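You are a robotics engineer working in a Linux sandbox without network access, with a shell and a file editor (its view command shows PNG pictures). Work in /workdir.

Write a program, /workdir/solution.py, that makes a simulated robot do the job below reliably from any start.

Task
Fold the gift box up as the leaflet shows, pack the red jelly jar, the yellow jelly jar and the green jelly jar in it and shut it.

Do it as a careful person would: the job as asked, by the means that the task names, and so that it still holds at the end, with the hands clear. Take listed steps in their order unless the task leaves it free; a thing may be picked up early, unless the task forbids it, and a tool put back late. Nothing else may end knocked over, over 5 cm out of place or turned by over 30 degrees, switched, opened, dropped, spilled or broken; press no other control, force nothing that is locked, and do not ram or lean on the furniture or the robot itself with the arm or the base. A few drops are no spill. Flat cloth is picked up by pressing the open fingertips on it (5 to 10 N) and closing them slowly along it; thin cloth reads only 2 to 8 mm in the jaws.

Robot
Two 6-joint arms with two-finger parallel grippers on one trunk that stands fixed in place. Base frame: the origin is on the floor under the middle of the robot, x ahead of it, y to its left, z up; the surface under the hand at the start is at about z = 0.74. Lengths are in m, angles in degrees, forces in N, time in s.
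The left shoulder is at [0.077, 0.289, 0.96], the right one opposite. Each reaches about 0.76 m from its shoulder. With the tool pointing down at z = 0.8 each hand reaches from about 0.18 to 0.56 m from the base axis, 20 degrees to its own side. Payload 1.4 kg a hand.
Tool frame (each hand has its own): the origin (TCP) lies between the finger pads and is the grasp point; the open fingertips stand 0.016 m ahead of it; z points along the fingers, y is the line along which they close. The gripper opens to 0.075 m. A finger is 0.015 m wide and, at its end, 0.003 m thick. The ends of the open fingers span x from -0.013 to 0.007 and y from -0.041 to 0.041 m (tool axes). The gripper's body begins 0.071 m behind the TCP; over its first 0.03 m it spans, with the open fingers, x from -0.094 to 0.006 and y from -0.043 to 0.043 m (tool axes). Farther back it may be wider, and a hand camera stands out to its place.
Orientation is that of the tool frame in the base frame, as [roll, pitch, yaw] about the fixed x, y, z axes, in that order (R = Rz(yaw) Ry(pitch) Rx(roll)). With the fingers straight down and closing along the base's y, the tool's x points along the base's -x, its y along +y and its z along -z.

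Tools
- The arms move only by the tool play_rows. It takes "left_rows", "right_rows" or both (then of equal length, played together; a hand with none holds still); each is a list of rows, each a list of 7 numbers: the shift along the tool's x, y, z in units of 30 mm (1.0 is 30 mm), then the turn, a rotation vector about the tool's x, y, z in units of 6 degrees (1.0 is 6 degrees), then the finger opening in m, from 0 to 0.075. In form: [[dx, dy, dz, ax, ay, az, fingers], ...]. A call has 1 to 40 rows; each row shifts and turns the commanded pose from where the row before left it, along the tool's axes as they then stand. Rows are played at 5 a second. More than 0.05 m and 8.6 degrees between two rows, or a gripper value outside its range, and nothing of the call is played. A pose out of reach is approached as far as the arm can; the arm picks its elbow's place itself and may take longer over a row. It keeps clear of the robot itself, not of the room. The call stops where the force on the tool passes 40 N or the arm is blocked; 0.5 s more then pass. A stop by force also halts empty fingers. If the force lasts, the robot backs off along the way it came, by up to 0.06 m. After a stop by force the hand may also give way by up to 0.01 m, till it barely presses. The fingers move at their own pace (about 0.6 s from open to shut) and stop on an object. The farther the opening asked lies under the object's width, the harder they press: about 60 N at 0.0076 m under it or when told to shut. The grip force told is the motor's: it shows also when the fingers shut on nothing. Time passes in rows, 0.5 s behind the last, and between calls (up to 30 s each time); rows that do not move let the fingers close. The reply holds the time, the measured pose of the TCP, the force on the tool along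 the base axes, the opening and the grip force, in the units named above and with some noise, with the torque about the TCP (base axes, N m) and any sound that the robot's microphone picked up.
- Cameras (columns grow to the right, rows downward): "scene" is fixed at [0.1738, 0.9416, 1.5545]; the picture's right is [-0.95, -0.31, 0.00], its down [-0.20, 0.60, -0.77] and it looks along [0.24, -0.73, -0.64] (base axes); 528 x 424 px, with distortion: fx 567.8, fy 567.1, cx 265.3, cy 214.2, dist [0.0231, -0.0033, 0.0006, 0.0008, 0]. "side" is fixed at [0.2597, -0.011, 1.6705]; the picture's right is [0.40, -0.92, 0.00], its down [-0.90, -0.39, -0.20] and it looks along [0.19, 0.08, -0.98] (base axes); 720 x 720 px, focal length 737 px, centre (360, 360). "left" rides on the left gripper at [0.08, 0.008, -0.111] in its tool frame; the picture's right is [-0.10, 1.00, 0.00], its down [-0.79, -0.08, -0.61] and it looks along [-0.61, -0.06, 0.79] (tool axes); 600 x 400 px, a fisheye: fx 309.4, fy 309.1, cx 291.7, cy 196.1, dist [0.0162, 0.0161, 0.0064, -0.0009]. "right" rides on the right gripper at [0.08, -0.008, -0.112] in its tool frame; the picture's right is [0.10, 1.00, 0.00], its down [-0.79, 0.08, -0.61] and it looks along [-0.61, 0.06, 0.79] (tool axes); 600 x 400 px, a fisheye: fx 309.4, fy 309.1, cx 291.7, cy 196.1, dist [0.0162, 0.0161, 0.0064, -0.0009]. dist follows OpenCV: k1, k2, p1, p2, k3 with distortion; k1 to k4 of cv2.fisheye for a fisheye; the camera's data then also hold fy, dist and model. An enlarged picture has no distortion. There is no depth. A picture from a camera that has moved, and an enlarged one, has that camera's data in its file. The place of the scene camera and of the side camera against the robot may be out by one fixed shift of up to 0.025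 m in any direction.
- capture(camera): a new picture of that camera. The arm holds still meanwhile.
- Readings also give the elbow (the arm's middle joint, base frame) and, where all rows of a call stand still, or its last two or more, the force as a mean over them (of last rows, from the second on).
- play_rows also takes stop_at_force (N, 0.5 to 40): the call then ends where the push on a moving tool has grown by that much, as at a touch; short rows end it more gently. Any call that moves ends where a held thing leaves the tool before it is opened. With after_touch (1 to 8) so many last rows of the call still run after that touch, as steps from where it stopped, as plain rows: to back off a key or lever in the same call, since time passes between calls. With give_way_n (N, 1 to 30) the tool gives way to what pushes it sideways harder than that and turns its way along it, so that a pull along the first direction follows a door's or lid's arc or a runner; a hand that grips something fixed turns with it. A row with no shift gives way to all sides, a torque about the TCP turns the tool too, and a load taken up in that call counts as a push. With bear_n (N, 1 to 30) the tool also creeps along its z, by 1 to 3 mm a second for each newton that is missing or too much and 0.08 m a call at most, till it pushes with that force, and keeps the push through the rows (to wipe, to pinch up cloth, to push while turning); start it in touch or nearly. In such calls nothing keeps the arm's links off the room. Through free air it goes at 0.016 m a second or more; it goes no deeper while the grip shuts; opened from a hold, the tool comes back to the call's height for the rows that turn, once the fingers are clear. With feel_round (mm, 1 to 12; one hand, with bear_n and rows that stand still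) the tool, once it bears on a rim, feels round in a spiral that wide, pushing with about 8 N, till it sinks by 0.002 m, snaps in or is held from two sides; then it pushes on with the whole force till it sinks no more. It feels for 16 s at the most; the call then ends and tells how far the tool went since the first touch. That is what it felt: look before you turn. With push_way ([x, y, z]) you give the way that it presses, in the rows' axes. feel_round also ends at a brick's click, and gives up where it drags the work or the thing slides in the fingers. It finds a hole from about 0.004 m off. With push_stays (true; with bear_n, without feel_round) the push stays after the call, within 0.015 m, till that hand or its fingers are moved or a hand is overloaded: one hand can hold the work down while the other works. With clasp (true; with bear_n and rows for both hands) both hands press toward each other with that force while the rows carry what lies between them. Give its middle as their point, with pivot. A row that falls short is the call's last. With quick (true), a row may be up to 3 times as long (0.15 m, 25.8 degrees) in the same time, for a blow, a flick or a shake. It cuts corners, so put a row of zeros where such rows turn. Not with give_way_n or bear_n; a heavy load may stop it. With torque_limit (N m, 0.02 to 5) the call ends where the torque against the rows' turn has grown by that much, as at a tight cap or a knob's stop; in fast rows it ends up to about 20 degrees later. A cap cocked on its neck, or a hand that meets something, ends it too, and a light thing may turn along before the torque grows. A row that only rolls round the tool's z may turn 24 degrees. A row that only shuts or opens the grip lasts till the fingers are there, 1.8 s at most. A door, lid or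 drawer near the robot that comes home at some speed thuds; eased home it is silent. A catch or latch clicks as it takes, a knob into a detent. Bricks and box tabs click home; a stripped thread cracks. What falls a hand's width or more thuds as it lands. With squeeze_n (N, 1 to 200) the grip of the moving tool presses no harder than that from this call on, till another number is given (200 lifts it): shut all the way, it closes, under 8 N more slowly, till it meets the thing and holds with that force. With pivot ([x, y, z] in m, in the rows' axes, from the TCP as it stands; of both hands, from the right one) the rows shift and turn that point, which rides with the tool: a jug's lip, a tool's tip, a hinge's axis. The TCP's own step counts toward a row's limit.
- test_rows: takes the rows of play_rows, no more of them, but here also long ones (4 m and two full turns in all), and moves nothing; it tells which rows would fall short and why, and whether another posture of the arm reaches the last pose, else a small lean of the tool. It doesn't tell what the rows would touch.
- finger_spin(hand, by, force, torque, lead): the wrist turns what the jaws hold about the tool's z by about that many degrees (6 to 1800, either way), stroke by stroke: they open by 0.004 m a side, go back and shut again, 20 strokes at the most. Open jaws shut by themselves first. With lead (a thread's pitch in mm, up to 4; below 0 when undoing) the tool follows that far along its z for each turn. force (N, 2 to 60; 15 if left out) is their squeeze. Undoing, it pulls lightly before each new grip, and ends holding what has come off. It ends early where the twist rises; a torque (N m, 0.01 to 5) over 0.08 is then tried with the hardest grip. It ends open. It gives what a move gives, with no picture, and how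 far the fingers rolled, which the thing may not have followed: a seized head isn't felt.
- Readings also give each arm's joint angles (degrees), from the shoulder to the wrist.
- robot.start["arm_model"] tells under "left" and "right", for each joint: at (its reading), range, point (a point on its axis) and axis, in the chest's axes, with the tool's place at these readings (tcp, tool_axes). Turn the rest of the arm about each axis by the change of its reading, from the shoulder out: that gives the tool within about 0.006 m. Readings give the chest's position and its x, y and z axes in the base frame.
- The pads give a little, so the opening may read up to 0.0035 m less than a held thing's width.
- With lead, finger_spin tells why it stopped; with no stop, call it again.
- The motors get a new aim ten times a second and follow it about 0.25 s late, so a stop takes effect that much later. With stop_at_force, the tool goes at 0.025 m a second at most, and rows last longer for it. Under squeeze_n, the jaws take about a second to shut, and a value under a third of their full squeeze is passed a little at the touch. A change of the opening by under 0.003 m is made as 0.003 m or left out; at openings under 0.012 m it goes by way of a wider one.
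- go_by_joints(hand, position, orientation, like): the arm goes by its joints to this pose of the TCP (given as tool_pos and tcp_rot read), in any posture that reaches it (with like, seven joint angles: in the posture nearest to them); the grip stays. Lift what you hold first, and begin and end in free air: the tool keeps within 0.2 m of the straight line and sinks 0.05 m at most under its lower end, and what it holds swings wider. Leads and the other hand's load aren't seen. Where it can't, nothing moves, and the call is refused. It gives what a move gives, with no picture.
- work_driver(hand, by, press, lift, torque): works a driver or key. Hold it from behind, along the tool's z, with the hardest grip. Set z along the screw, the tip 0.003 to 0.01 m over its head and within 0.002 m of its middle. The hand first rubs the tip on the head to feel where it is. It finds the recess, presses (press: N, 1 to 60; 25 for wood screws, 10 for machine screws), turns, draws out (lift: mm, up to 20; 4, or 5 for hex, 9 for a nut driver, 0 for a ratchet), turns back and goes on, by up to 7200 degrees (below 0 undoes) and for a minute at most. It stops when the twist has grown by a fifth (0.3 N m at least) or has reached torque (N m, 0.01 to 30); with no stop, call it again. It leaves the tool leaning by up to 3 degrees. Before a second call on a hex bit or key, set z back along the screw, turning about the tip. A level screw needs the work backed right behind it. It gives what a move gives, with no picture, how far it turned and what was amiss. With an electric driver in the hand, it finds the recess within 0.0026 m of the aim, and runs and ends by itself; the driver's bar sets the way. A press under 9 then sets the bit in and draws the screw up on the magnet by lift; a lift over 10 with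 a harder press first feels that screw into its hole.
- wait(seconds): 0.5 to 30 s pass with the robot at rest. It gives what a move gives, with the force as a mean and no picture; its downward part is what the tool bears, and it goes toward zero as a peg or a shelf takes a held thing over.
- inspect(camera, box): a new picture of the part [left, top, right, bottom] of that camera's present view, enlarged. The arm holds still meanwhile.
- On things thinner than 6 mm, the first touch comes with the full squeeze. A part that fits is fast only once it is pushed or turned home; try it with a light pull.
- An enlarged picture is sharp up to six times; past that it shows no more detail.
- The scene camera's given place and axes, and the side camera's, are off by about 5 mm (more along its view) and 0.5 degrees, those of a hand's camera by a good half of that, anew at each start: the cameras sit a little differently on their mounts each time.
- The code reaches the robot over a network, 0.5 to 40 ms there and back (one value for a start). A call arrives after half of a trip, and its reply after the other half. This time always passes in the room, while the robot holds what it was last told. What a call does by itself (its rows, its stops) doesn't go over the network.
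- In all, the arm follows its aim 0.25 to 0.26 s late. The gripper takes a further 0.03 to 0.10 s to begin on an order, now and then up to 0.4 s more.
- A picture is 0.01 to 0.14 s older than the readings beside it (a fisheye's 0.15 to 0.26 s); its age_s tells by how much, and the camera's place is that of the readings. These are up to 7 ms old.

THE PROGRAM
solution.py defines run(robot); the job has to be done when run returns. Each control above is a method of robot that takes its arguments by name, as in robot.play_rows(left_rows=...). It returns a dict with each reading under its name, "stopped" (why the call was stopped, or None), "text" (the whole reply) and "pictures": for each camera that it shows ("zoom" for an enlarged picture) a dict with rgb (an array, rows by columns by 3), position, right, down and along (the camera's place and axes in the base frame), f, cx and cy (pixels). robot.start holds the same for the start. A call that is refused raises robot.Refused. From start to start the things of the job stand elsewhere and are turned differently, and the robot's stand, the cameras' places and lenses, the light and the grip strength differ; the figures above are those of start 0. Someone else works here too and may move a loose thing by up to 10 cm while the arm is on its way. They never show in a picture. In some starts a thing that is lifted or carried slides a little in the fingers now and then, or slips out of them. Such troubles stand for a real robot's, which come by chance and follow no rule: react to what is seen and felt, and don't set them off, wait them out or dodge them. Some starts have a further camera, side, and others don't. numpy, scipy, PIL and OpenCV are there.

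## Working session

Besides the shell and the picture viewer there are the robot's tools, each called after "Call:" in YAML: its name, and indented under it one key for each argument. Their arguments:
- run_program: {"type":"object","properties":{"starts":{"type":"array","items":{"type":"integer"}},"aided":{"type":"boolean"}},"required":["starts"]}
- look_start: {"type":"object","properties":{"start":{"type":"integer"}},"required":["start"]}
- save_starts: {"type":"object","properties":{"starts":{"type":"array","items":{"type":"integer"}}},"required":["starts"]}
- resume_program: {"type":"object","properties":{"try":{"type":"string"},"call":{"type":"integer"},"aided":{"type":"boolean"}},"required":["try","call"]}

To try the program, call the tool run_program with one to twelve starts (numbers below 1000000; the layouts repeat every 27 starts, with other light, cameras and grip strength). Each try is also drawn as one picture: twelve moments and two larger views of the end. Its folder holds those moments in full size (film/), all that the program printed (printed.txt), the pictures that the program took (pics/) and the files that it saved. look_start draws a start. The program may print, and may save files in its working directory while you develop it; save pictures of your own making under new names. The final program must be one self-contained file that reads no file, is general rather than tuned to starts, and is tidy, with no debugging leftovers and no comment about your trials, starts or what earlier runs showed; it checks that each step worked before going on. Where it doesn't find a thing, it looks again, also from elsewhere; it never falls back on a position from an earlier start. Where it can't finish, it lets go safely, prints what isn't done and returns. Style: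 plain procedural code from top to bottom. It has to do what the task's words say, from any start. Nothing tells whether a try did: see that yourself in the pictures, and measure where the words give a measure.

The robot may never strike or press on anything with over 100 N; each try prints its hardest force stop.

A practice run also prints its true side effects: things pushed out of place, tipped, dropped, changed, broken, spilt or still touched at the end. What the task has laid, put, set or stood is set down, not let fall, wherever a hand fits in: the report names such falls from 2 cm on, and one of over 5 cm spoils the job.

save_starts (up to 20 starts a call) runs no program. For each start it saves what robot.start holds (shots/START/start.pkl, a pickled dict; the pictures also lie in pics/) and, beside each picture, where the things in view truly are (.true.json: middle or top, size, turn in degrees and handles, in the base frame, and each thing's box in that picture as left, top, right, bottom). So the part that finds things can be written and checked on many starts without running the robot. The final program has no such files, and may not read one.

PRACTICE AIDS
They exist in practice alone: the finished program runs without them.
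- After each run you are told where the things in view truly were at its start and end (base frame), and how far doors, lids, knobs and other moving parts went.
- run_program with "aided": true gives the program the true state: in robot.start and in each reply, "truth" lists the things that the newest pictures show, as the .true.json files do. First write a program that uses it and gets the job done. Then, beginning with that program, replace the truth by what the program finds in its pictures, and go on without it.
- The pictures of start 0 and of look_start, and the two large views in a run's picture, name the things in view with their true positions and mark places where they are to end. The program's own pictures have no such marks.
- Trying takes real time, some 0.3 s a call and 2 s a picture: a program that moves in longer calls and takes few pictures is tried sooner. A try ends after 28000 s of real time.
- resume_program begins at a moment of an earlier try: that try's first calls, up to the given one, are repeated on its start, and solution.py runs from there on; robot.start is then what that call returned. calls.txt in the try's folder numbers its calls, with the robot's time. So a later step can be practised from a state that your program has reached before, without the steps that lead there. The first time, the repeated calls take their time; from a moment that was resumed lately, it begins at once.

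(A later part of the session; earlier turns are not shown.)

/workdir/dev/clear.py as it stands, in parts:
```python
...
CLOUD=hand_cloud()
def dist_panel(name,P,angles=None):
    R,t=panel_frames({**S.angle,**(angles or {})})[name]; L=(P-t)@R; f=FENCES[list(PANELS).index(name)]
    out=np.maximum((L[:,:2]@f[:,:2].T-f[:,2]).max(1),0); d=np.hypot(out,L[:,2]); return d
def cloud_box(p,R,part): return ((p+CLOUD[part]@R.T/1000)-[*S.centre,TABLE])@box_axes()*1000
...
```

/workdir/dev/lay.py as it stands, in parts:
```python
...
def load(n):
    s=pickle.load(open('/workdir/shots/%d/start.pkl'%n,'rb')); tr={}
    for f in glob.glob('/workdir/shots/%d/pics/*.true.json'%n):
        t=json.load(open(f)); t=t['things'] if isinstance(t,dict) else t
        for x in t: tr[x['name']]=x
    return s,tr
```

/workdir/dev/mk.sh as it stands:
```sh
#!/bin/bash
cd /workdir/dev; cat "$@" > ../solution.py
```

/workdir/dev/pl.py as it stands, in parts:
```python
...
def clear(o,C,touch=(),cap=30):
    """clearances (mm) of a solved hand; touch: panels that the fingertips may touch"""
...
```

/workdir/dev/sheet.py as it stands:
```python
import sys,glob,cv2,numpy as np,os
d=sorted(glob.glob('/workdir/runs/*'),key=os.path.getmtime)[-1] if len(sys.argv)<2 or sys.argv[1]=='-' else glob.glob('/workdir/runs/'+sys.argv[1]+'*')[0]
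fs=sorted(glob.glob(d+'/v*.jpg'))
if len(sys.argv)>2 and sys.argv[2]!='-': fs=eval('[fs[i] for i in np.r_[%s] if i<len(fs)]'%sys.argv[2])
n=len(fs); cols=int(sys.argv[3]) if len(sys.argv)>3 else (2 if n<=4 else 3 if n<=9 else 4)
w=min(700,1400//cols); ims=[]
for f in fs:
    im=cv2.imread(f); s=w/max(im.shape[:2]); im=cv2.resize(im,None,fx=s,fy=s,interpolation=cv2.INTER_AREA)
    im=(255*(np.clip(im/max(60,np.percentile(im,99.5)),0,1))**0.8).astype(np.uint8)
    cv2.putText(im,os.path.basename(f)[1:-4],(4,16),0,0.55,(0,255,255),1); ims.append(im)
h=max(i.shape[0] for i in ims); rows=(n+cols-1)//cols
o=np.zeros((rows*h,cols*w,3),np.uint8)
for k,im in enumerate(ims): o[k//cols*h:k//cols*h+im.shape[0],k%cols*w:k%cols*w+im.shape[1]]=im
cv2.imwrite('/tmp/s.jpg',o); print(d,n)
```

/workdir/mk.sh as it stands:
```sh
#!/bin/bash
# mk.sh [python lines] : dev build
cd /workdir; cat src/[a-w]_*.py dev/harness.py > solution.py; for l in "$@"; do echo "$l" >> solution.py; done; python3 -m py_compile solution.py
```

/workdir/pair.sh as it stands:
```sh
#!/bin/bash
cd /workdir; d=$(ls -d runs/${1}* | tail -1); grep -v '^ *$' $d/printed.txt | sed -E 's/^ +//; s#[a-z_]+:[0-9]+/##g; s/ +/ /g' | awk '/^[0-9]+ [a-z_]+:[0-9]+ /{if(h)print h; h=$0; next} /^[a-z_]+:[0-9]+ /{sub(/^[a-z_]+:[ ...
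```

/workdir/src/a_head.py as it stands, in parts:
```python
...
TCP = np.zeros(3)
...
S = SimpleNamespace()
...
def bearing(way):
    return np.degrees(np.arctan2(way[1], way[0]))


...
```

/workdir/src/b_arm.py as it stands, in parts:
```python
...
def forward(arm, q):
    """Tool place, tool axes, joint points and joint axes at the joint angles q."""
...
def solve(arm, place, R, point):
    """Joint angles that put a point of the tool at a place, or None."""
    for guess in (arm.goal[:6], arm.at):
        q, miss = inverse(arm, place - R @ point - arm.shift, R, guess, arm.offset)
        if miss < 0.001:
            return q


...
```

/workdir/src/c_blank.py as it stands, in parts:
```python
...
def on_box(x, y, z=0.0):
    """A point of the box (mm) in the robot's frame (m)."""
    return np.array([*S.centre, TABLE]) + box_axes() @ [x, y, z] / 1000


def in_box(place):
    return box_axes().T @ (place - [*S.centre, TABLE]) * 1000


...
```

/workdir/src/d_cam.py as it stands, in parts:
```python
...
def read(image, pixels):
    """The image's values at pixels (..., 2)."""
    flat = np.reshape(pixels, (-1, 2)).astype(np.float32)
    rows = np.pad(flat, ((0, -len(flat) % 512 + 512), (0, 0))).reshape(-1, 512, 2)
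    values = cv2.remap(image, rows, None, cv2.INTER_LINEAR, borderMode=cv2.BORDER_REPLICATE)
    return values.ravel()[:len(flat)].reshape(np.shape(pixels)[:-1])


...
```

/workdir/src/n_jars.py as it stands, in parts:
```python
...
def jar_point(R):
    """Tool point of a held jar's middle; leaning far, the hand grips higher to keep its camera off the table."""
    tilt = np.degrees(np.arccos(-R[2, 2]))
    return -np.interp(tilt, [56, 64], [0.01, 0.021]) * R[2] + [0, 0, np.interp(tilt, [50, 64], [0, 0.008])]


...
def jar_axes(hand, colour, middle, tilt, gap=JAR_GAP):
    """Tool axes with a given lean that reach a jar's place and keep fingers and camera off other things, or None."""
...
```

Call:
resume_program:
  try: "111_start21"
  call: 545
  aided: true

```text
start 21: the program ran to its end; ended at 1077 s after 21 calls; force stops 0; side effects: none; picture: runs/112_start21/film.png
truly, at the start (base frame, m): gift box middle [0.443, 0.162, 0.741], turned -80.0 degrees; red jelly jar middle [0.374, -0.12, 0.761], turned 40.0 degrees; gift box inside top [0.447, 0.162, 0.742], turned -80.0 degrees; yellow jelly jar middle [0.363, -0.228, 0.761], turned -114.0 degrees; green jelly jar middle [0.595, -0.233, 0.761], turned 6.0 degrees; gift box front wall middle [0.365, 0.148, 0.741], turned to 0.0 degrees (shut 90.0, open 0.0); gift box right front ear middle [0.384, 0.039, 0.741], turned to -0.0 degrees (shut 90.0, open 0.0); gift box right inner wall middle [0.474, -0.018, 0.741], turned to -0.0 degrees (shut 90.0, open 0.0); gift box right wall top middle [0.468, 0.012, 0.741], turned to -0.0 degrees (shut 90.0, open 0.0); gift box left front ear middle [0.347, 0.257, 0.741], turned to -0.0 degrees (shut 90.0, open 0.0); gift box right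 outer wall middle [0.463, 0.043, 0.741], turned to -0.0 degrees (shut 90.0, open 0.0); gift box left outer wall middle [0.423, 0.28, 0.741], turned to -0.0 degrees (shut 90.0, open 0.0); gift box left wall top middle [0.418, 0.311, 0.741], turned to -0.0 degrees (shut 90.0, open 0.0); gift box back wall middle [0.522, 0.175, 0.741], turned to -0.0 degrees (shut 90.0, open 0.0); gift box left inner wall middle [0.412, 0.341, 0.741], turned to -0.0 degrees (shut 90.0, open 0.0); gift box right back ear middle [0.539, 0.066, 0.741], turned to 0.0 degrees (shut 90.0, open 0.0)
truly, at the end (base frame, m): gift box middle [0.361, 0.042, 0.741], turned -93.0 degrees; red jelly jar middle [0.361, 0.091, 0.763], turned 94.0 degrees; gift box inside top [0.365, 0.042, 0.742], turned -93.0 degrees; yellow jelly jar middle [0.368, 0.029, 0.763], turned 105.0 degrees; green jelly jar middle [0.368, -0.015, 0.763], turned 91.0 degrees; gift box left lid wing middle [0.37, 0.121, 0.831], turned to 99.1 degrees (shut 90.0, open 0.0); gift box left wall top middle [0.366, 0.131, 0.799], turned to 90.1 degrees (shut 90.0, open 0.0); gift box left front ear middle [0.338, 0.133, 0.768], turned to 89.5 degrees (shut 90.0, open 0.0); gift box left outer wall middle [0.366, 0.133, 0.77], turned to 89.5 degrees (shut 90.0, open 0.0); gift box left inner wall middle [0.366, 0.128, 0.771], turned to 89.2 degrees (shut 90.0, open 0.0); gift box left back ear middle [0.394, 0.129, 0.768], turned to 89.5 degrees (shut 90.0, open 0.0); gift box tuck flap middle [0.332, 0.044, 0.879], turned to 66.5 degrees (shut 90.0, open 0.0); gift box right lid wing middle [0.361, -0.037, 0.831], turned to 99.1 degrees (shut 90.0, open 0.0); gift box right wall top middle [0.356, -0.046, 0.799], turned to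 90.8 degrees (shut 90.0, open 0.0); gift box lid middle [0.384, 0.041, 0.841], turned to 30.9 degrees (shut 90.0, open 0.0); gift box right front ear middle [0.327, -0.044, 0.768], turned to 89.5 degrees (shut 90.0, open 0.0)
truly, parts that move: gift box front wall turns from 90 (shut) to 0 (open) degrees: 0 at the start, 0 to 150.5 on the way, 90.1 at the end; gift box right front ear turns from 90 (shut) to 0 (open) degrees: -0 at the start, -28.1 to 165.9 on the way, 89.5 at the end; gift box right inner wall turns from 90 (shut) to 0 (open) degrees: -0 at the start, -0 to 98.3 on the way, 88.5 at the end; gift box right wall top turns from 90 (shut) to 0 (open) degrees: -0 at the start, -0.2 to 100.2 on the way, 90.8 at the end; gift box left front ear turns from 90 (shut) to 0 (open) degrees: -0 at the start, -28.1 to 166.8 on the way, 89.5 at the end; gift box right outer wall turns from 90 (shut) to 0 (open) degrees: -0 at the start, -0.1 to 90 on the way, 89.5 at the end; gift box left outer wall turns from 90 (shut) to 0 (open) degrees: -0 at the start, -0.2 to 90 on the way, 89.5 at the end; gift box left wall top turns from 90 (shut) to 0 (open) degrees: -0 at the start, -0 to 97 on the way, 90.1 at the end
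resumed 111_start21_545 1040.3_260.5_400.1_999.0_267.5_-390.6_992.2 1040.3_260.4_400.2_998.8_267.6_-390.6_992.2
      546 shut_lid:1648 r [ 34. 110. 210.] lag[-1.  3.  2.] F[1. 1. 1.] o70.0
      shut:1793/shut_lid:1648  | c [394.  51.] -92.7 r F[1. 1. 1.] o70.0
      548 shut_lid:1654 r [ 38.  17. 128.] lag[ 1. -4.  5.] F[-1.  0.  2.] o46.3
      shut:1793/shut_lid:1654 lid=18 tuck=114 | c [394.  51.] -92.6 r F[-1.  0.  2.] o46.3
      550 shut_lid:1655 r [ 36.  11. 129.] lag[ 0. -3.  4.] F[-0.  0.  1.] o36.7
      shut:1793/shut_lid:1655 lid=20 | c [394.  51.] -92.3 r F[-0.  0.  1.] o36.7
      552 shut_lid:1656 r [ 28. -14.  96.] lag[-7. 11. 15.] F[-4. -3. 12.] o36.7
      shut:1793/shut_lid:1656 lid=54 | c [403.  58.] -91.9 r F[-4. -3. 12.] o36.7
      554 shut_lid:1657 r [ 25. -16.  95.] lag[-13.  24.  17.] F[ 0. -1.  6.] o54.5
      shut:1793/shut_lid:1657 bk=91 tuck=94 wing+=97 | c [403.  58.] -92.6 r F[ 0. -1.  6.] o54.5
      557 shut_lid:1658 r [ 23. -12.  82.] lag[-24.  44.  27.] F[-1. -2. 23.] o65.2
      shut:1793/shut_lid:1658 tuck=100 | c [403.  58.] -92.6 r F[-1. -2. 23.] o65.2
      559 shut_lid:1660 r [ 50. -52. 129.] lag[3. 4. 4.] F[-0. -0. -1.] o64.6
      shut:1793/shut_lid:1660 lid=35 tuck=70 | c [368.  37.] -93.6 r F[-0. -0. -1.] o64.6
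      561 watch:773 l [-138.  -62.  233.] lag[ 1.  1. -1.] F[ 0. -0.  0.] o74.7 r [148. -51. 233.] lag[ 1.  0. -1.] F[1. 1. 2.] o73.6
      look:783/watch:773 lid=31 tuck=66 | c [368.  37.] -93.6 l F[ 0. -0.  0.] o74.7 r F[1. 1. 2.] o73.6
      565 park:350 l [-345. -136.  239.] lag[-3.  1.  4.] F[0. 1. 1.] o0.0 r [ 457. -104.  236.] lag[ 1. -1.  1.] F[ 1. -1. -1.] o0.0
      watch:776/park:350  | c [368.  37.] -93.5 l F[0. 1. 1.] o0.0 r F[ 1. -1. -1.] o0.0
#42 shut_lid  | c [368.  37.] -93.5 |  | err [-1.  -1.4] 0.1 tuck+10 bkE++4 sh 0.98 
      @566 t1077
```

```bash
cd /workdir && ./mk.sh "CFG.log=True; CFG.trace=True; CFG.pics=True; CFG.stop=after('pack'); CFG.half=0.2"
```

```text
(no output)
```

Call:
resume_program:
  try: "111_start21"
  call: 460
  aided: true

```text
start 21: the program ran to its end; ended at 944 s after 84 calls; force stops 0; side effects: none; picture: runs/113_start21/film.png
truly, at the start (base frame, m): gift box middle [0.443, 0.162, 0.741], turned -80.0 degrees; red jelly jar middle [0.374, -0.12, 0.761], turned 40.0 degrees; gift box inside top [0.447, 0.162, 0.742], turned -80.0 degrees; yellow jelly jar middle [0.363, -0.228, 0.761], turned -114.0 degrees; green jelly jar middle [0.595, -0.233, 0.761], turned 6.0 degrees; gift box front wall middle [0.365, 0.148, 0.741], turned to 0.0 degrees (shut 90.0, open 0.0); gift box right front ear middle [0.384, 0.039, 0.741], turned to -0.0 degrees (shut 90.0, open 0.0); gift box right inner wall middle [0.474, -0.018, 0.741], turned to -0.0 degrees (shut 90.0, open 0.0); gift box right wall top middle [0.468, 0.012, 0.741], turned to -0.0 degrees (shut 90.0, open 0.0); gift box left front ear middle [0.347, 0.257, 0.741], turned to -0.0 degrees (shut 90.0, open 0.0); gift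 box right outer wall middle [0.463, 0.043, 0.741], turned to -0.0 degrees (shut 90.0, open 0.0); gift box left outer wall middle [0.423, 0.28, 0.741], turned to -0.0 degrees (shut 90.0, open 0.0); gift box left wall top middle [0.418, 0.311, 0.741], turned to -0.0 degrees (shut 90.0, open 0.0); gift box back wall middle [0.522, 0.175, 0.741], turned to -0.0 degrees (shut 90.0, open 0.0); gift box left inner wall middle [0.412, 0.341, 0.741], turned to -0.0 degrees (shut 90.0, open 0.0); gift box right back ear middle [0.539, 0.066, 0.741], turned to 0.0 degrees (shut 90.0, open 0.0)
truly, at the end (base frame, m): gift box middle [0.346, 0.225, 0.741], turned -112.0 degrees; red jelly jar middle [0.391, 0.261, 0.763], turned 78.0 degrees; gift box inside top [0.35, 0.224, 0.742], turned -112.0 degrees; yellow jelly jar middle [0.394, 0.047, 0.761], turned 103.0 degrees; green jelly jar middle [0.391, -0.002, 0.761], turned 91.0 degrees; gift box left wall top middle [0.379, 0.308, 0.799], turned to 90.2 degrees (shut 90.0, open 0.0); gift box left front ear middle [0.352, 0.318, 0.768], turned to 89.4 degrees (shut 90.0, open 0.0); gift box left lid wing middle [0.448, 0.297, 0.847], turned to 1.2 degrees (shut 90.0, open 0.0); gift box left outer wall middle [0.38, 0.31, 0.77], turned to 89.5 degrees (shut 90.0, open 0.0); gift box left inner wall middle [0.378, 0.305, 0.771], turned to 89.0 degrees (shut 90.0, open 0.0); gift box front wall middle [0.299, 0.244, 0.77], turned to 90.2 degrees (shut 90.0, open 0.0); gift box tuck flap middle [0.43, 0.192, 0.918], turned to 11.0 degrees (shut 90.0, open 0.0); gift box left back ear middle [0.406, 0.297, 0.768], turned to 89.4 degrees (shut 90.0, open 0.0); gift box lid middle [0.41, 0.2, 0.846], turned to -20.4 degrees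 (shut 90.0, open 0.0); gift box back wall middle [0.394, 0.207, 0.77], turned to 90.1 degrees (shut 90.0, open 0.0); gift box right wall top middle [0.314, 0.143, 0.799], turned to 90.9 degrees (shut 90.0, open 0.0)
truly, parts that move: gift box front wall turns from 90 (shut) to 0 (open) degrees: 0 at the start, 0 to 150.5 on the way, 90.2 at the end; gift box right front ear turns from 90 (shut) to 0 (open) degrees: -0 at the start, -28.1 to 165.9 on the way, 89.4 at the end; gift box right inner wall turns from 90 (shut) to 0 (open) degrees: -0 at the start, -0 to 98.3 on the way, 88.4 at the end; gift box right wall top turns from 90 (shut) to 0 (open) degrees: -0 at the start, -0.2 to 100.2 on the way, 90.9 at the end; gift box left front ear turns from 90 (shut) to 0 (open) degrees: -0 at the start, -28.1 to 166.8 on the way, 89.4 at the end; gift box right outer wall turns from 90 (shut) to 0 (open) degrees: -0 at the start, -0.1 to 90 on the way, 89.5 at the end; gift box left outer wall turns from 90 (shut) to 0 (open) degrees: -0 at the start, -0.2 to 90 on the way, 89.5 at the end; gift box left wall top turns from 90 (shut) to 0 (open) degrees: -0 at the start, -0 to 97 on the way, 90.2 at the end

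      pack:1784/pack_jar:1562  | c [354. 220.] -111.9 r F[1. 1. 0.] o63.9
      515 hover_over_jar:1464 r [284. 187. 101.] lag[-1.  1.  1.] F[0. 0. 1.] o63.9
      pack_jar:1565/hover_over_jar:1464  | c [354. 220.] -111.8 r F[0. 0. 1.] o63.9
#36 jar green 0.04 seen [ 0.599 -0.244  0.759] true [ 0.6   -0.24   0.761] err [-1.4 -3.9] 0
      518 take_jar:1477 r [286. 204.  15.] lag[-0.  0. -1.] F[0. 0. 1.] o63.9
      pack_jar:1570/take_jar:1477  | c [354. 220.] -111.8 r F[0. 0. 1.] o63.9
      520 take_jar:1480 r [287. 206.  14.] lag[ 0.  1. -2.] F[-1. -0.  1.] o39.8
      pack_jar:1570/take_jar:1480  | c [354. 220.] -111.8 r F[-1. -0.  1.] o39.8
      522 take_jar:1484 r [286. 204.  75.] lag[-1. -1. -2.] F[-0.  0. -2.] o39.8
      pack_jar:1570/take_jar:1484  | c [354. 220.] -111.8 r F[-0.  0. -2.] o39.8
      524 pack_jar:1571 r [ 38. -10.  91.] lag[-3. -4. -1.] F[-1. -0. -1.] o39.8
      pack:1784/pack_jar:1571  | c [354. 220.] -112.0 r F[-1. -0. -1.] o39.8
      526 set_jar_down:1489 r [41. -5. 42.] lag[ 0. -3. -2.] F[-1. -0. -1.] o39.8
      pack_jar:1572/set_jar_down:1489  | c [354. 220.] -112.0 r F[-1. -0. -1.] o39.8
      528 set_jar_down:1493 r [41. -3. 19.] lag[ 0. -1.  1.] F[-0. -0. -0.] o39.8
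      pack_jar:1572/set_jar_down:1493  | c [354. 220.] -112.1 r F[-0. -0. -0.] o39.8
      530 set_jar_down:1495 r [39. -2. 20.] lag[-2. -0.  1.] F[-1. -1. -0.] o47.7
      pack_jar:1572/set_jar_down:1495  | c [354. 220.] -112.0 r F[-1. -1. -0.] o47.7
      532 set_jar_down:1497 r [41.  0. 93.] lag[0. 2. 4.] F[ 1.  0. -0.] o47.7
      pack_jar:1572/set_jar_down:1497  | c [354. 220.] -112.0 r F[ 1.  0. -0.] o47.7
      534 pack_jar:1573 r [ 71. -12. 107.] lag[1. 3. 0.] F[1. 0. 0.] o63.7
      pack:1784/pack_jar:1573  | c [354. 220.] -112.0 r F[1. 0. 0.] o63.7
      537 pack_jar:1575 r [204. -26. 108.] lag[ 1. -1.  1.] F[ 2. -1. -1.] o63.7
      pack:1784/pack_jar:1575  | c [354. 220.] -111.9 r F[ 2. -1. -1.] o63.7
      539 watch:773 l [-144.  -56.  232.] lag[ 0.  0. -2.] F[ 1. -0.  0.] o74.9 r [140. -57. 238.] lag[-3.  2.  4.] F[ 0.  1. -0.] o72.7
      look:783/watch:773  | c [354. 220.] -112.1 l F[ 1. -0.  0.] o74.9 r F[ 0.  1. -0.] o72.7
      543 park:350 l [-364. -124.  238.] lag[-3. -0.  3.] F[-0.  1.  0.] o0.0 r [ 437. -137.  236.] lag[-2. -4.  1.] F[ 1. -0.  0.] o0.0
      watch:776/park:350  | c [354. 220.] -111.8 l F[-0.  1.  0.] o0.0 r F[ 1. -0.  0.] o0.0
#38 pack  | c [354. 220.] -111.8 |  | err [-1.5 -1. ] 0.3 tuck+3 sh 0.93 4s
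      @544 t944
```

```bash
cd /workdir && ./pair.sh 113
```

```text
resumed 111_start21_460 850.6_260.7_403.8_995.1_260.2_-385.9_988.5 850.6_260.7_403.7_995.0_260.3_-385.7_988.5
461 pack_jar:1562 r [201. -29. 134.] lag[-2. -4. -3.] F[-1. 1. 0.] o63.7 || bkE+=89 | c [399. 41.] -89.3
463 hover_over_jar:1464 r [232. 97. 98.] lag[ 2. -5. -6.] F[ 0. -0. 2.] o63.7 || | c [399. 40.] -89.3
#32 jar red 0.04 seen [ 0.511 -0.189 0.76 ] true [ 0.512 -0.185 0.761] err [-1.1 -4.2] 0
466 take_jar:1477 r [232. 115. 15.] lag[ 3. -3. -2.] F[1. 0. 1.] o63.7 || | c [399. 41.] -89.3
468 take_jar:1480 r [232. 115. 14.] lag[ 3. -2. -3.] F[-1. -0. 1.] o39.8 || | c [399. 41.] -89.3
470 take_jar:1484 r [233. 119. 77.] lag[ 4. 1. -0.] F[-1. 0. -2.] o39.8 || | c [399. 41.] -89.3
472 pack_jar:1571 r [-55. -9. 93.] lag[ 0. -3. 1.] F[-2. -1. -1.] o39.6 || | c [399. 41.] -89.4
474 set_jar_down:1489 r [-54. -3. 41.] lag[ 2. -1. -2.] F[-0. 0. -0.] o39.6 || | c [399. 41.] -89.4
476 set_jar_down:1493 r [-54. -5. 20.] lag[ 1. -3. 1.] F[-1. -2. 3.] o39.6 || top+=88 | c [399. 41.] -89.4
478 set_jar_down:1495 r [-55. -4. 20.] lag[ 0. -2. 1.] F[-1. 0. 1.] o47.5 || | c [399. 41.] -89.4
480 set_jar_down:1497 r [-57. 0. 95.] lag[-2. 2. 6.] F[ 1. 0. -1.] o47.5 || top+=91 | c [399. 41.] -89.4
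482 pack_jar:1573 r [-25. -11. 109.] lag[1. 4. 2.] F[ 1. 1. -0.] o63.5 || | c [399. 41.] -89.4
#33 jar red 0.03 seen [0.395 0.083 0.77 ] true [0.394 0.089 0.763] err [ 0.5 -6. ] 0
485 pack_jar:1575 r [204. -27. 111.] lag[ 2. -2. 4.] F[1. 1. 0.] o63.5 || | c [399. 41.] -89.3
487 pack_jar:1562 r [204. -25. 144.] lag[2. 0. 7.] F[-0. 0. -1.] o63.5 || | c [399. 41.] -89.3
489 hover_over_jar:1464 r [216. 171. 103.] lag[-3. 0. -1.] F[-0. 0. 0.] o63.5 || | c [399. 41.] -89.3
492 take_jar:1477 r [236. 187. 19.] lag[5. 0. 0.] F[-2. -1. 1.] o63.5 || | c [394. 71.] -103.3 TILT 34
494 take_jar:1480 r [237. 187. 17.] lag[ 5. -0. -1.] F[-0. 1. 1.] o40.0 || lid=-18 | c [358. 81.] -105.2
496 take_jar:1484 r [236. 187. 82.] lag[ 4. -0. 3.] F[ 1. 0. -1.] o40.0 || | c [358. 81.] -105.2
498 pack_jar:1571 r [-3. -9. 94.] lag[ 4. -3. 2.] F[-1. -2. -1.] o40.0 || | c [363. 199.] -102.6
500 set_jar_down:1489 r [-3. 0. 46.] lag[4. 2. 2.] F[ 1. 1. -0.] o40.0 || | c [364. 199.] -102.4
502 set_jar_down:1493 r [-9. 1. 21.] lag[-1. 3. 2.] F[ 2. -1. 2.] o40.0 || lid=-34 wing+=-14 | c [357. 215.] -110.6
504 set_jar_down:1495 r [-9. -0. 20.] lag[-2. 2. 2.] F[ 0. -0. 2.] o47.9 || wing+=-10 | c [357. 219.] -112.4 TILT 3
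506 set_jar_down:1497 r [-9. -2. 94.] lag[-1. -0. 5.] F[-0. -0. -1.] o47.9 || lid=-20 wing+=-1 | c [354. 220.] -112.1
508 pack_jar:1573 r [ 26. -17. 108.] lag[ 4. -2. 1.] F[ 1. 2. -0.] o63.9 || | c [354. 220.] -112.1
511 pack_jar:1575 r [203. -30. 107.] lag[ 1. -5. -0.] F[ 1. -0. 0.] o63.9 || | c [354. 220.] -111.9
513 pack_jar:1562 r [202. -26. 138.] lag[-0. -1. 1.] F[1. 1. 0.] o63.9 || | c [354. 220.] -111.9
515 hover_over_jar:1464 r [284. 187. 101.] lag[-1. 1. 1.] F[0. 0. 1.] o63.9 || | c [354. 220.] -111.8
#36 jar green 0.04 seen [ 0.599 -0.244 0.759] true [ 0.6 -0.24 0.761] err [-1.4 -3.9] 0
518 take_jar:1477 r [286. 204. 15.] lag[-0. 0. -1.] F[0. 0. 1.] o63.9 || | c [354. 220.] -111.8
520 take_jar:1480 r [287. 206. 14.] lag[ 0. 1. -2.] F[-1. -0. 1.] o39.8 || | c [354. 220.] -111.8
522 take_jar:1484 r [286. 204. 75.] lag[-1. -1. -2.] F[-0. 0. -2.] o39.8 || | c [354. 220.] -111.8
524 pack_jar:1571 r [ 38. -10. 91.] lag[-3. -4. -1.] F[-1. -0. -1.] o39.8 || | c [354. 220.] -112.0
526 set_jar_down:1489 r [41. -5. 42.] lag[ 0. -3. -2.] F[-1. -0. -1.] o39.8 || | c [354. 220.] -112.0
528 set_jar_down:1493 r [41. -3. 19.] lag[ 0. -1. 1.] F[-0. -0. -0.] o39.8 || | c [354. 220.] -112.1
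530 set_jar_down:1495 r [39. -2. 20.] lag[-2. -0. 1.] F[-1. -1. -0.] o47.7 || | c [354. 220.] -112.0
532 set_jar_down:1497 r [41. 0. 93.] lag[0. 2. 4.] F[ 1. 0. -0.] o47.7 || | c [354. 220.] -112.0
534 pack_jar:1573 r [ 71. -12. 107.] lag[1. 3. 0.] F[1. 0. 0.] o63.7 || | c [354. 220.] -112.0
537 pack_jar:1575 r [204. -26. 108.] lag[ 1. -1. 1.] F[ 2. -1. -1.] o63.7 || | c [354. 220.] -111.9
539 watch:773 l [-144. -56. 232.] lag[ 0. 0. -2.] F[ 1. -0. 0.] o74.9 r [140. -57. 238.] lag[-3. 2. 4.] F[ 0. 1. -0.] o72.7 || | c [354. 220.] -112.1
543 park:350 l [-364. -124. 238.] lag[-3. -0. 3.] F[-0. 1. 0.] o0.0 r [ 437. -137. 236.] lag[-2. -4. 1.] F[ 1. -0. 0.] o0.0 || | c [354. 220.] -111.8
#38 pack | c [354. 220.] -111.8 | | err [-1.5 -1. ] 0.3 tuck+3 sh 0.93 4s
@544 t944
```

```bash
cd /workdir && cat v.sh && ls runs/113_start21/*.jpg | head -20 && ./v.sh 113 12:18 3
```

```text
#!/bin/bash
cd /workdir; rm -f /tmp/s.jpg; python3 dev/sheet.py "$@" 2>&1 | tail -1
runs/113_start21/v01_pack_jar_1562.jpg
runs/113_start21/v02_hover_over_jar_1464.jpg
runs/113_start21/v03_take_jar_1477.jpg
runs/113_start21/v04_take_jar_1480.jpg
runs/113_start21/v05_take_jar_1484.jpg
runs/113_start21/v06_pack_jar_1571.jpg
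runs/113_start21/v07_set_jar_down_1489.jpg
runs/113_start21/v08_set_jar_down_1493.jpg
runs/113_start21/v09_set_jar_down_1495.jpg
runs/113_start21/v10_set_jar_down_1497.jpg
runs/113_start21/v11_pack_jar_1573.jpg
runs/113_start21/v12_pack_jar_1575.jpg
runs/113_start21/v13_pack_jar_1562.jpg
runs/113_start21/v14_hover_over_jar_1464.jpg
runs/113_start21/v15_take_jar_1477.jpg
runs/113_start21/v16_take_jar_1480.jpg
runs/113_start21/v17_take_jar_1484.jpg
runs/113_start21/v18_pack_jar_1571.jpg
runs/113_start21/v19_set_jar_down_1489.jpg
runs/113_start21/v20_set_jar_down_1493.jpg
/workdir/runs/113_start21 6
```

View /tmp/s.jpg

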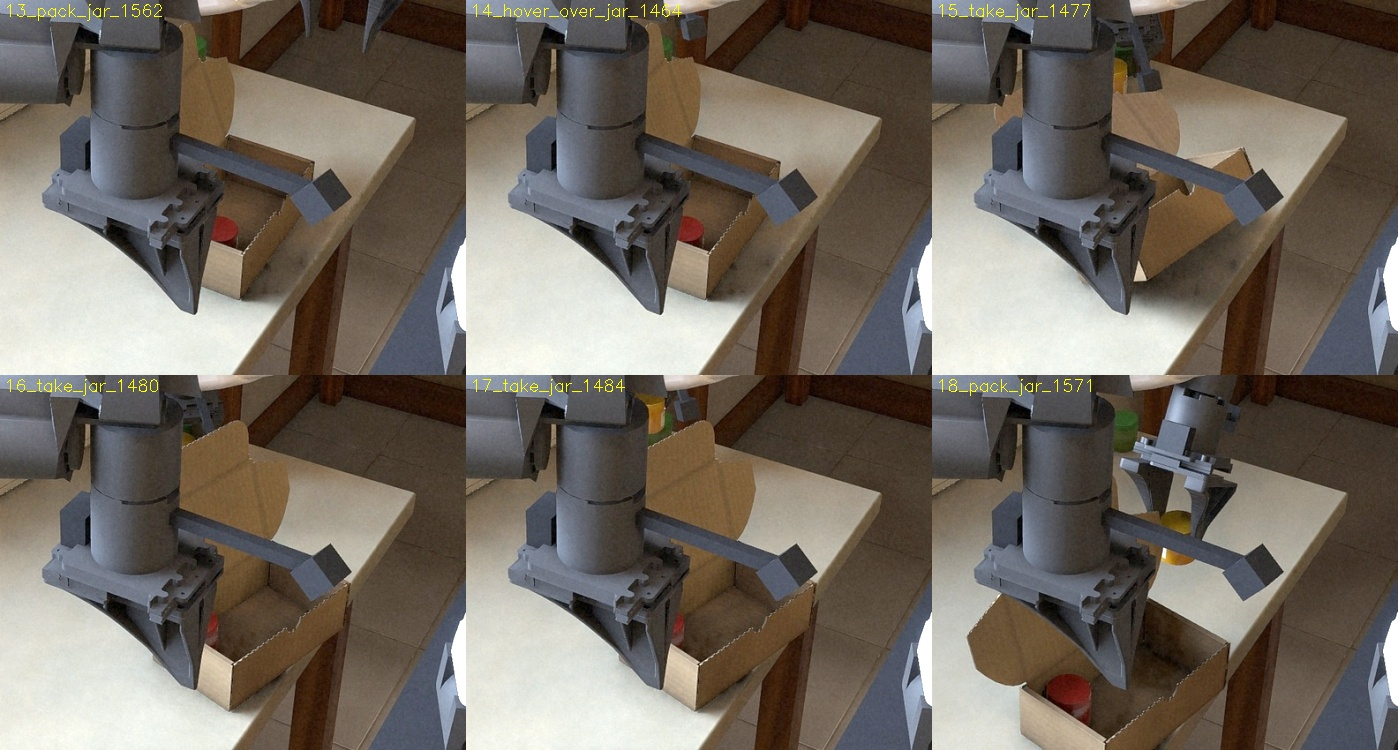

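```bash
cd /workdir && cat dev/clear.py && cat dev/c9.py | head -40; ls runs/113_start21 | grep -v jpg; grep -n "" runs/113_start21/calls.txt | sed -n '485,495p' | cut -c1-200
```

```text
exec(open('/workdir/dev/mock.py').read())
def boxpts(x0,x1,y0,y1,z0,z1,d=6):
    g=[np.linspace(a,b,max(2,int(abs(b-a)/d)+1)) for a,b in ((x0,x1),(y0,y1),(z0,z1))]
    P=np.stack(np.meshgrid(*g),-1).reshape(-1,3); return P[sum((P[:,i]==g[i][0])|(P[:,i]==g[i][-1]) for i in range(3))>=1]
def hand_cloud(gap=0):
    F=np.array(FINGER)[::-1]; f=[]
    for z in np.arange(-66,17,4.0):
        b,w=np.interp(z,F[:,0],F[:,1]),np.interp(z,F[:,0],F[:,2])
        for s in (1,-1):
            for x in np.linspace(b,6,max(3,int((6-b)/5))): f+=[(x,s*gap*500,z),(x,s*(gap*500+np.interp(x,[b,6],[3,w])),z)]
            f+=[(6,s*(gap*500+w/2),z)]
    return dict(finger=np.array(f),plate=boxpts(-97,7,-46,46,-90,-66),cam=boxpts(74,98,-12,12,-131,-107),body=boxpts(-78,-10,-34,34,-200,-90,10))
CLOUD=hand_cloud()
def dist_panel(name,P,angles=None):
    R,t=panel_frames({**S.angle,**(angles or {})})[name]; L=(P-t)@R; f=FENCES[list(PANELS).index(name)]
    out=np.maximum((L[:,:2]@f[:,:2].T-f[:,2]).max(1),0); d=np.hypot(out,L[:,2]); return d
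def cloud_box(p,R,part): return ((p+CLOUD[part]@R.T/1000)-[*S.centre,TABLE])@box_axes()*1000
def setup(place=FOLDING_PLACE,**a):
    S.centre=place.copy(); S.yaw=-90; S.angle=dict.fromkeys(PANELS,0.0); S.angle.update(front=88,back=84,tuck=15); S.angle.update(a)
import sys
__name__='x'; exec(open('/workdir/dev/c5.py').read())
FI=CLOUD['finger']; PL=np.vstack([CLOUD['plate'][::2],CLOUD['cam'][::2],CLOUD['body'][::3]]); ALL=np.vstack([FI,PL]); NF=len(FI); SHAFT=FI[:,2]<4
NAMES=['self','wing','lid','back','front','fear','jar','table','room']; WANT=np.array([1,24,14,8,10,8,20,14,10.])
def mk(a0,rest,stations):
    out=[(a0,rest,-20,40,15,0),(a0,rest,-20,20,7,0),(a0,rest,-20,0,0,0),(a0,rest,-10,0,0,0)]
    for a,l,load in stations: out+=[(a,a,-1,0,0,0),(a,a-l,-1,0,0,load)]
    return out
PH={1:((0,70),mk(0,0,[(15,7,9),(30,15,11),(45,15,10),(60,10,10),(70,5,10)])),2:((28,90,165),mk(28,28,[(45,8,8),(60,12,10),(75,12,10),(90,10,6),(110,10,0),(135,10,-8),(163,3,-15)]))}
def ev2(ph,K,x=123,show=False):
    A,CASES=PH[ph]; K=np.array(K,float).reshape(-1,4); rows=[]; J=np.array([in_box(j)[:2] for j in STORE]); bk0=S.angle['back']
    for a,act,off,dx,dz,load in CASES:
        y,*st=[np.interp(a,A,c) for c in K.T]; ik=load==0 and (off>-5 and a in(15,45,70,90,163) or dx==0 and off==-20)
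        ang={**S.angle,'back':bk0+load*(y-51)/22}; room=[30]
        for hand in (HANDS if ik else HANDS[1:]):
            R=stance(hand,*st); e=END[hand]; fl='back ear'+MARK[hand]; FR=panel_frames({**ang,fl:act}); RR,t=FR[fl]
            place=on_box(*(RR@[e*x,y,off]+t+[e*dx,0,dz])); p=place-R@(corner(R,box_axes()@RR[:,2]) if off>-5 else TIP)
            if ik:
                sh=np.r_[0.01,-0.05,0]*(hand=='left')*(S.centre[1]>.06); q=solve(S.arm[hand],p+sh,R,TCP); room.append(-10 if q is None else np.degrees(min((q-S.arm[hand].range[:,0]).min(),(S.arm[hand].range[:,1]-q).min(),q[2]-LEAST_BEND)))
        P=((p+ALL@R.T/1000)-[*S.centre,TABLE])@box_axes()*1000
        o,h=dp(FR,'back ear+',P[:NF]); ear=np.maximum(o,-h)[SHAFT].min()
        cj=min(np.hypot(np.maximum(np.hypot(*(P[:,:2]-j).T)-20,0),np.maximum(P[:,2]-42,0)).min() for j in J)
        rows.append([ear]+[np.hypot(np.maximum(o,0),h).min() for o,h in [dp(FR,n,P) for n in O]]+[cj,min(P[NF:,2].min(),P[:NF,2].min()+7),min(room)])
    rows=np.array(rows).T
    if show:
        print(np.int32(np.round(K)).tolist()); print('   cmd   ',np.array(CASES)[:,0].astype(int)); print('   act   ',np.array(CASES)[:,1].astype(int))
        for n,r in zip(NAMES,rows):
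            if r.min()<28: print('   %-6s'%n,np.int32(np.round(np.minimum(r,99))))
    return rows
def cost(ph,v):
    K=v.reshape(-1,4); r=ev2(ph,K); d=np.maximum(WANT[:,None]-r,0)/np.array([2,8,8,6,8,8,8,6,6.])[:,None]
    return (d**2).sum()+4e-4*(np.diff(K[:,1:],axis=0)**2).sum()+2e-3*(np.diff(K[:,0])**2).sum()+(np.maximum(67-K[:,0],0)**2).sum()+0.01*(np.maximum(K[:,0]-72,0)**2).sum()
setup(np.array([0.412,0.085]),back=83,**{'front ear+':-9,'front ear-':-9})
if len(sys.argv)>1:
    ph=int(sys.argv[1]); rng=np.random.default_rng(0)
    m=np.array({1:[[72,-10,52,65],[72,15,60,75]],2:[[76,30,54,-20],[72,35,46,-25],[68,39,38,-28.]]}[ph],float).ravel(); sg=np.tile([2,10,5,20.],len(m)//4)
    for g in range(30):
        X=m+sg*rng.normal(size=(40,len(m))); c=np.array([cost(ph,v) for v in X]); E=X[c.argsort()[:9]]; sg=0.75*sg+0.25*np.sqrt(((E-m)**2).mean(0)); m=E.mean(0)
    print(sys.argv[1:],'%.2f'%cost(ph,m)); ev2(ph,m,show=True)
    if ph==2: ev2(2,[[84,15,54,-20],[70,26,46,-27],[66,30,42,-30]],show=True)
calls.txt
film
film.png
pics
printed.txt
rec_032_jar.pkl
rec_033_jar.pkl
rec_034_jar.pkl
rec_035_jar.pkl
rec_036_jar.pkl
rec_037_jar.pkl
rec_038_box.pkl
solution.py
485:485 880.7 s play_rows
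486:486 880.7 s inspect
487:487 881.5 s play_rows
488:488 881.5 s inspect
489:489 887.6 s play_rows
490:490 887.6 s inspect
491:491 887.7 s capture
492:492 889.9 s play_rows
493:493 889.9 s inspect
494:494 892.6 s play_rows
495:495 892.6 s inspect
```

```bash
cd /workdir && cat dev/mock.py && cat > dev/c10.py <<'E'
exec(open('/workdir/dev/clear.py').read())
import pickle
d=pickle.load(open('/workdir/state/111_start21_460.pkl','rb')); vars(S).update(d)
print(S.jars,S.centre,S.yaw)
S.jars['red']=on_box(-48,-2,22)
S.jars['yellow']=np.array([0.59,-0.1185,0.76]); 
for y in (-0.118,-0.125,-0.132,-0.14):
  for c in ('yellow',):
    S.jars['yellow']=np.array([0.59,y,0.76])
    m=S.jars[c]; R=jar_axes('right',c,m,30); radial=bearing(m-S.arm['right'].point[0])
    print(y,'radial',radial,'bearing',bearing(R[:,2]),in_box(m))
    p=m-R@jar_point(R)
    for part in CLOUD:
        P=cloud_box(p,R,part); print('  ',part,{n:round(dist_panel(n,P).min()) for n in ('lid','tuck','wing+')})
    q=solve(S.arm['right'],p,R,TCP); pts=forward(S.arm['right'],q+S.arm['right'].offset)[2]
    print(np.round([in_box(x) for x in pts]))
E
python3 dev/c10.py
```

```text
exec(open('/workdir/dev/rec.py').read())
import traceback,copy,collections
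np.set_printoptions(precision=3,suppress=True,linewidth=190)
BASE=pickle.load(open('/workdir/state/075_start12_470.pkl','rb'))
LOG=collections.defaultdict(lambda:[999,999,0,0]); FAIL=collections.Counter()
def who():
    return '/'.join('%s:%d'%(f.name,f.lineno) for f in traceback.extract_stack() if f.filename.startswith('/workdir/src') and f.name not in('play','move','line','<listcomp>','<dictcomp>','via','aim','until','<lambda>'))[-48:]
def arms(rng):
    S.arm=copy.deepcopy(BASE['arm'])
    for h,a in S.arm.items():
        a.offset=np.radians(np.clip(rng.normal(0,[.5,.3,.3,3,2,3]),-6.5,6.5)); a.shift=np.zeros(3); a.mount=np.zeros(6)
        q=inverse(a,np.array([0.27,0.4*SIDE[h],0.99]),DOWN,a.at)[0]; a.shift=forward(a,q)[0]-forward(a,q+a.offset)[0]; a.goal=np.r_[q,0]; a.sure=True
_via=via
def via(hand,place,R,gap=0.0,push=(0,0,0),point=TIP):
    w=_via(hand,place,R,gap,push,point)
    if not np.any(push):
        a=S.arm[hand]; p,Q=forward(a,w[:6]+a.offset)[:2]; L=LOG[who()]
        L[2]=max(L[2],np.degrees(np.linalg.norm(rotvec(Q@R.T)))); L[3]=max(L[3],1000*np.linalg.norm(p+a.shift+Q@point-place))
    return w
PATH=[]
def play(paths,step=0.03,hold=0,**o):
    L=LOG[who()]
    for h,p in paths.items():
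        a=S.arm[h]
        for w in p:
            L[0]=min(L[0],np.degrees(w[2])); L[1]=min(L[1],np.degrees(np.minimum(w[:6]-a.range[:,0],a.range[:,1]-w[:6]).min())); PATH.append((h,a.goal,w,who())); a.goal=w
def where(hand,point=TIP): return goal_pose(hand,point)
def land(hand,place,R,point=TIP): play({hand:[aim(hand,place,R,S.arm[hand].goal[6],point=point)]}); return place
def learn_sag(hand,share=0): pass
def force(hand): return np.zeros(3)
HOLD=[0.0015]
def opening(hand): return max(S.arm[hand].goal[6],HOLD[0])
def look(shift=0,swing=0,folds={}): S.angle.update({k:v[0] for k,v in folds.items()}); park(*HANDS)
def report(elbow=30,room=2,dev=4):
    for k,L in LOG.items():
        if L[0]<elbow or L[1]<room or L[2]>dev or L[3]>3: print('%-50s elbow %3.0f room %4.1f dev %4.1f miss %.0f'%(k,*L))
    for k,v in FAIL.items(): print('FAIL',v,k)
def attempt(f,*a):
    try: f(*a)
    except Trouble as t:
        import sys
        FAIL['/'.join('%s:%d'%(f.name,f.lineno) for f in traceback.extract_tb(sys.exc_info()[2]) if f.filename.startswith('/workdir/src') and f.name not in('<listcomp>','aim'))+' '+str(t)[:24]]+=1; park(*HANDS)
{'red': array([ 0.515, -0.185,  0.761]), 'yellow': array([ 0.58 , -0.185,  0.761]), 'green': array([ 0.6  , -0.241,  0.757])} [0.398 0.041] -89.2938396718045
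-0.118 radial 18.940945732308506 bearing 18.940945732308503 [161.079 189.978  20.   ]
   finger {'lid': 100, 'tuck': 97, 'wing+': 80}
   plate {'lid': 73, 'tuck': 73, 'wing+': 56}
   cam {'lid': 103, 'tuck': 106, 'wing+': 55}
   body {'lid': 66, 'tuck': 73, 'wing+': 52}
[[ 336. -342.  179.]
 [ 330. -323.  220.]
 [ 258. -109.  357.]
 [ 184.  110.  256.]
 [ 161.  177.  212.]
 [ 166.  161.  161.]]
-0.125 radial 18.261369449067825 bearing 18.261369449067825 [168.079 189.892  20.   ]
   finger {'lid': 104, 'tuck': 102, 'wing+': 82}
   plate {'lid': 78, 'tuck': 77, 'wing+': 56}
   cam {'lid': 109, 'tuck': 112, 'wing+': 60}
   body {'lid': 71, 'tuck': 79, 'wing+': 54}
[[ 336. -342.  179.]
 [ 330. -323.  220.]
 [ 261. -110.  359.]
 [ 190.  109.  256.]
 [ 168.  177.  212.]
 [ 173.  161.  161.]]
-0.132 radial 17.576432100371115 bearing 17.576432100371115 [175.078 189.806  20.   ]
   finger {'lid': 109, 'tuck': 107, 'wing+': 84}
   plate {'lid': 83, 'tuck': 83, 'wing+': 57}
   cam {'lid': 115, 'tuck': 118, 'wing+': 66}
   body {'lid': 77, 'tuck': 85, 'wing+': 56}
[[ 336. -342.  179.]
 [ 330. -323.  220.]
 [ 264. -110.  361.]
 [ 196.  109.  256.]
 [ 175.  177.  212.]
 [ 180.  161.  161.]]
-0.14 radial 16.787254714222946 bearing 16.787254714222946 [183.078 189.707  20.   ]
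   finger {'lid': 114, 'tuck': 112, 'wing+': 86}
   plate {'lid': 88, 'tuck': 88, 'wing+': 60}
   cam {'lid': 121, 'tuck': 124, 'wing+': 72}
   body {'lid': 83, 'tuck': 92, 'wing+': 58}
[[ 336. -342.  179.]
 [ 331. -323.  220.]
 [ 268. -111.  363.]
 [ 203.  109.  256.]
 [ 182.  177.  212.]
 [ 187.  161.  161.]]
```

```bash
cd /workdir && cat > dev/c10.py <<'E'
exec(open('/workdir/dev/clear.py').read())
import pickle
d=pickle.load(open('/workdir/state/111_start21_460.pkl','rb')); vars(S).update(d)
S.jars['red']=on_box(-48,-2,22)
for c in ('yellow',):
    m=S.jars[c]; R=jar_axes('right',c,m,30); radial=bearing(m-S.arm['right'].point[0])
    print('radial',radial,'bearing',bearing(R[:,2]),in_box(m))
    p=m-R@jar_point(R)
    for part in CLOUD:
        P=cloud_box(p,R,part); print('  ',part,{n:round(dist_panel(n,P).min()) for n in ('lid','tuck','wing+')})
    q=solve(S.arm['right'],p,R,TCP); pts=forward(S.arm['right'],q+S.arm['right'].offset)[2]
    print(np.round([in_box(x) for x in pts]))
E
python3 dev/c10.py
```

```text
radial 12.459692455740816 bearing -47.540307544259186 [227.951 179.153  21.5  ]
   finger {'lid': 143, 'tuck': 142, 'wing+': 108}
   plate {'lid': 126, 'tuck': 126, 'wing+': 91}
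   cam {'lid': 32, 'tuck': 47, 'wing+': 5}
   body {'lid': 71, 'tuck': 77, 'wing+': 70}
[[ 336. -342.  179.]
 [ 331. -323.  220.]
 [ 264. -100.  344.]
 [ 196.  130.  265.]
 [ 180.  183.  203.]
 [ 204.  158.  163.]]
```

```bash
cd /workdir && cat dev/x6.py; ./mk.sh "CFG.log=True; CFG.trace=True; CFG.pics=True; CFG.stop=after('roll_side'); CFG.half=0.12; CFG.at=(-80,0,40)"
```

```text
_roll=roll_side
def roll_side(hand):
    CFG.log=True; _clinch_on[0]=True
    try: _roll(hand)
    finally: CFG.log=False
    print(' '*2100); raise SystemExit
_clinch_on=[False]
_clinch=clinch
def clinch(*a):
    CFG.trace=True; play({a[0]:[S.arm[a[0]].goal]})
    try: return _clinch(*a)
    finally: CFG.trace=False; CFG.log=False
```

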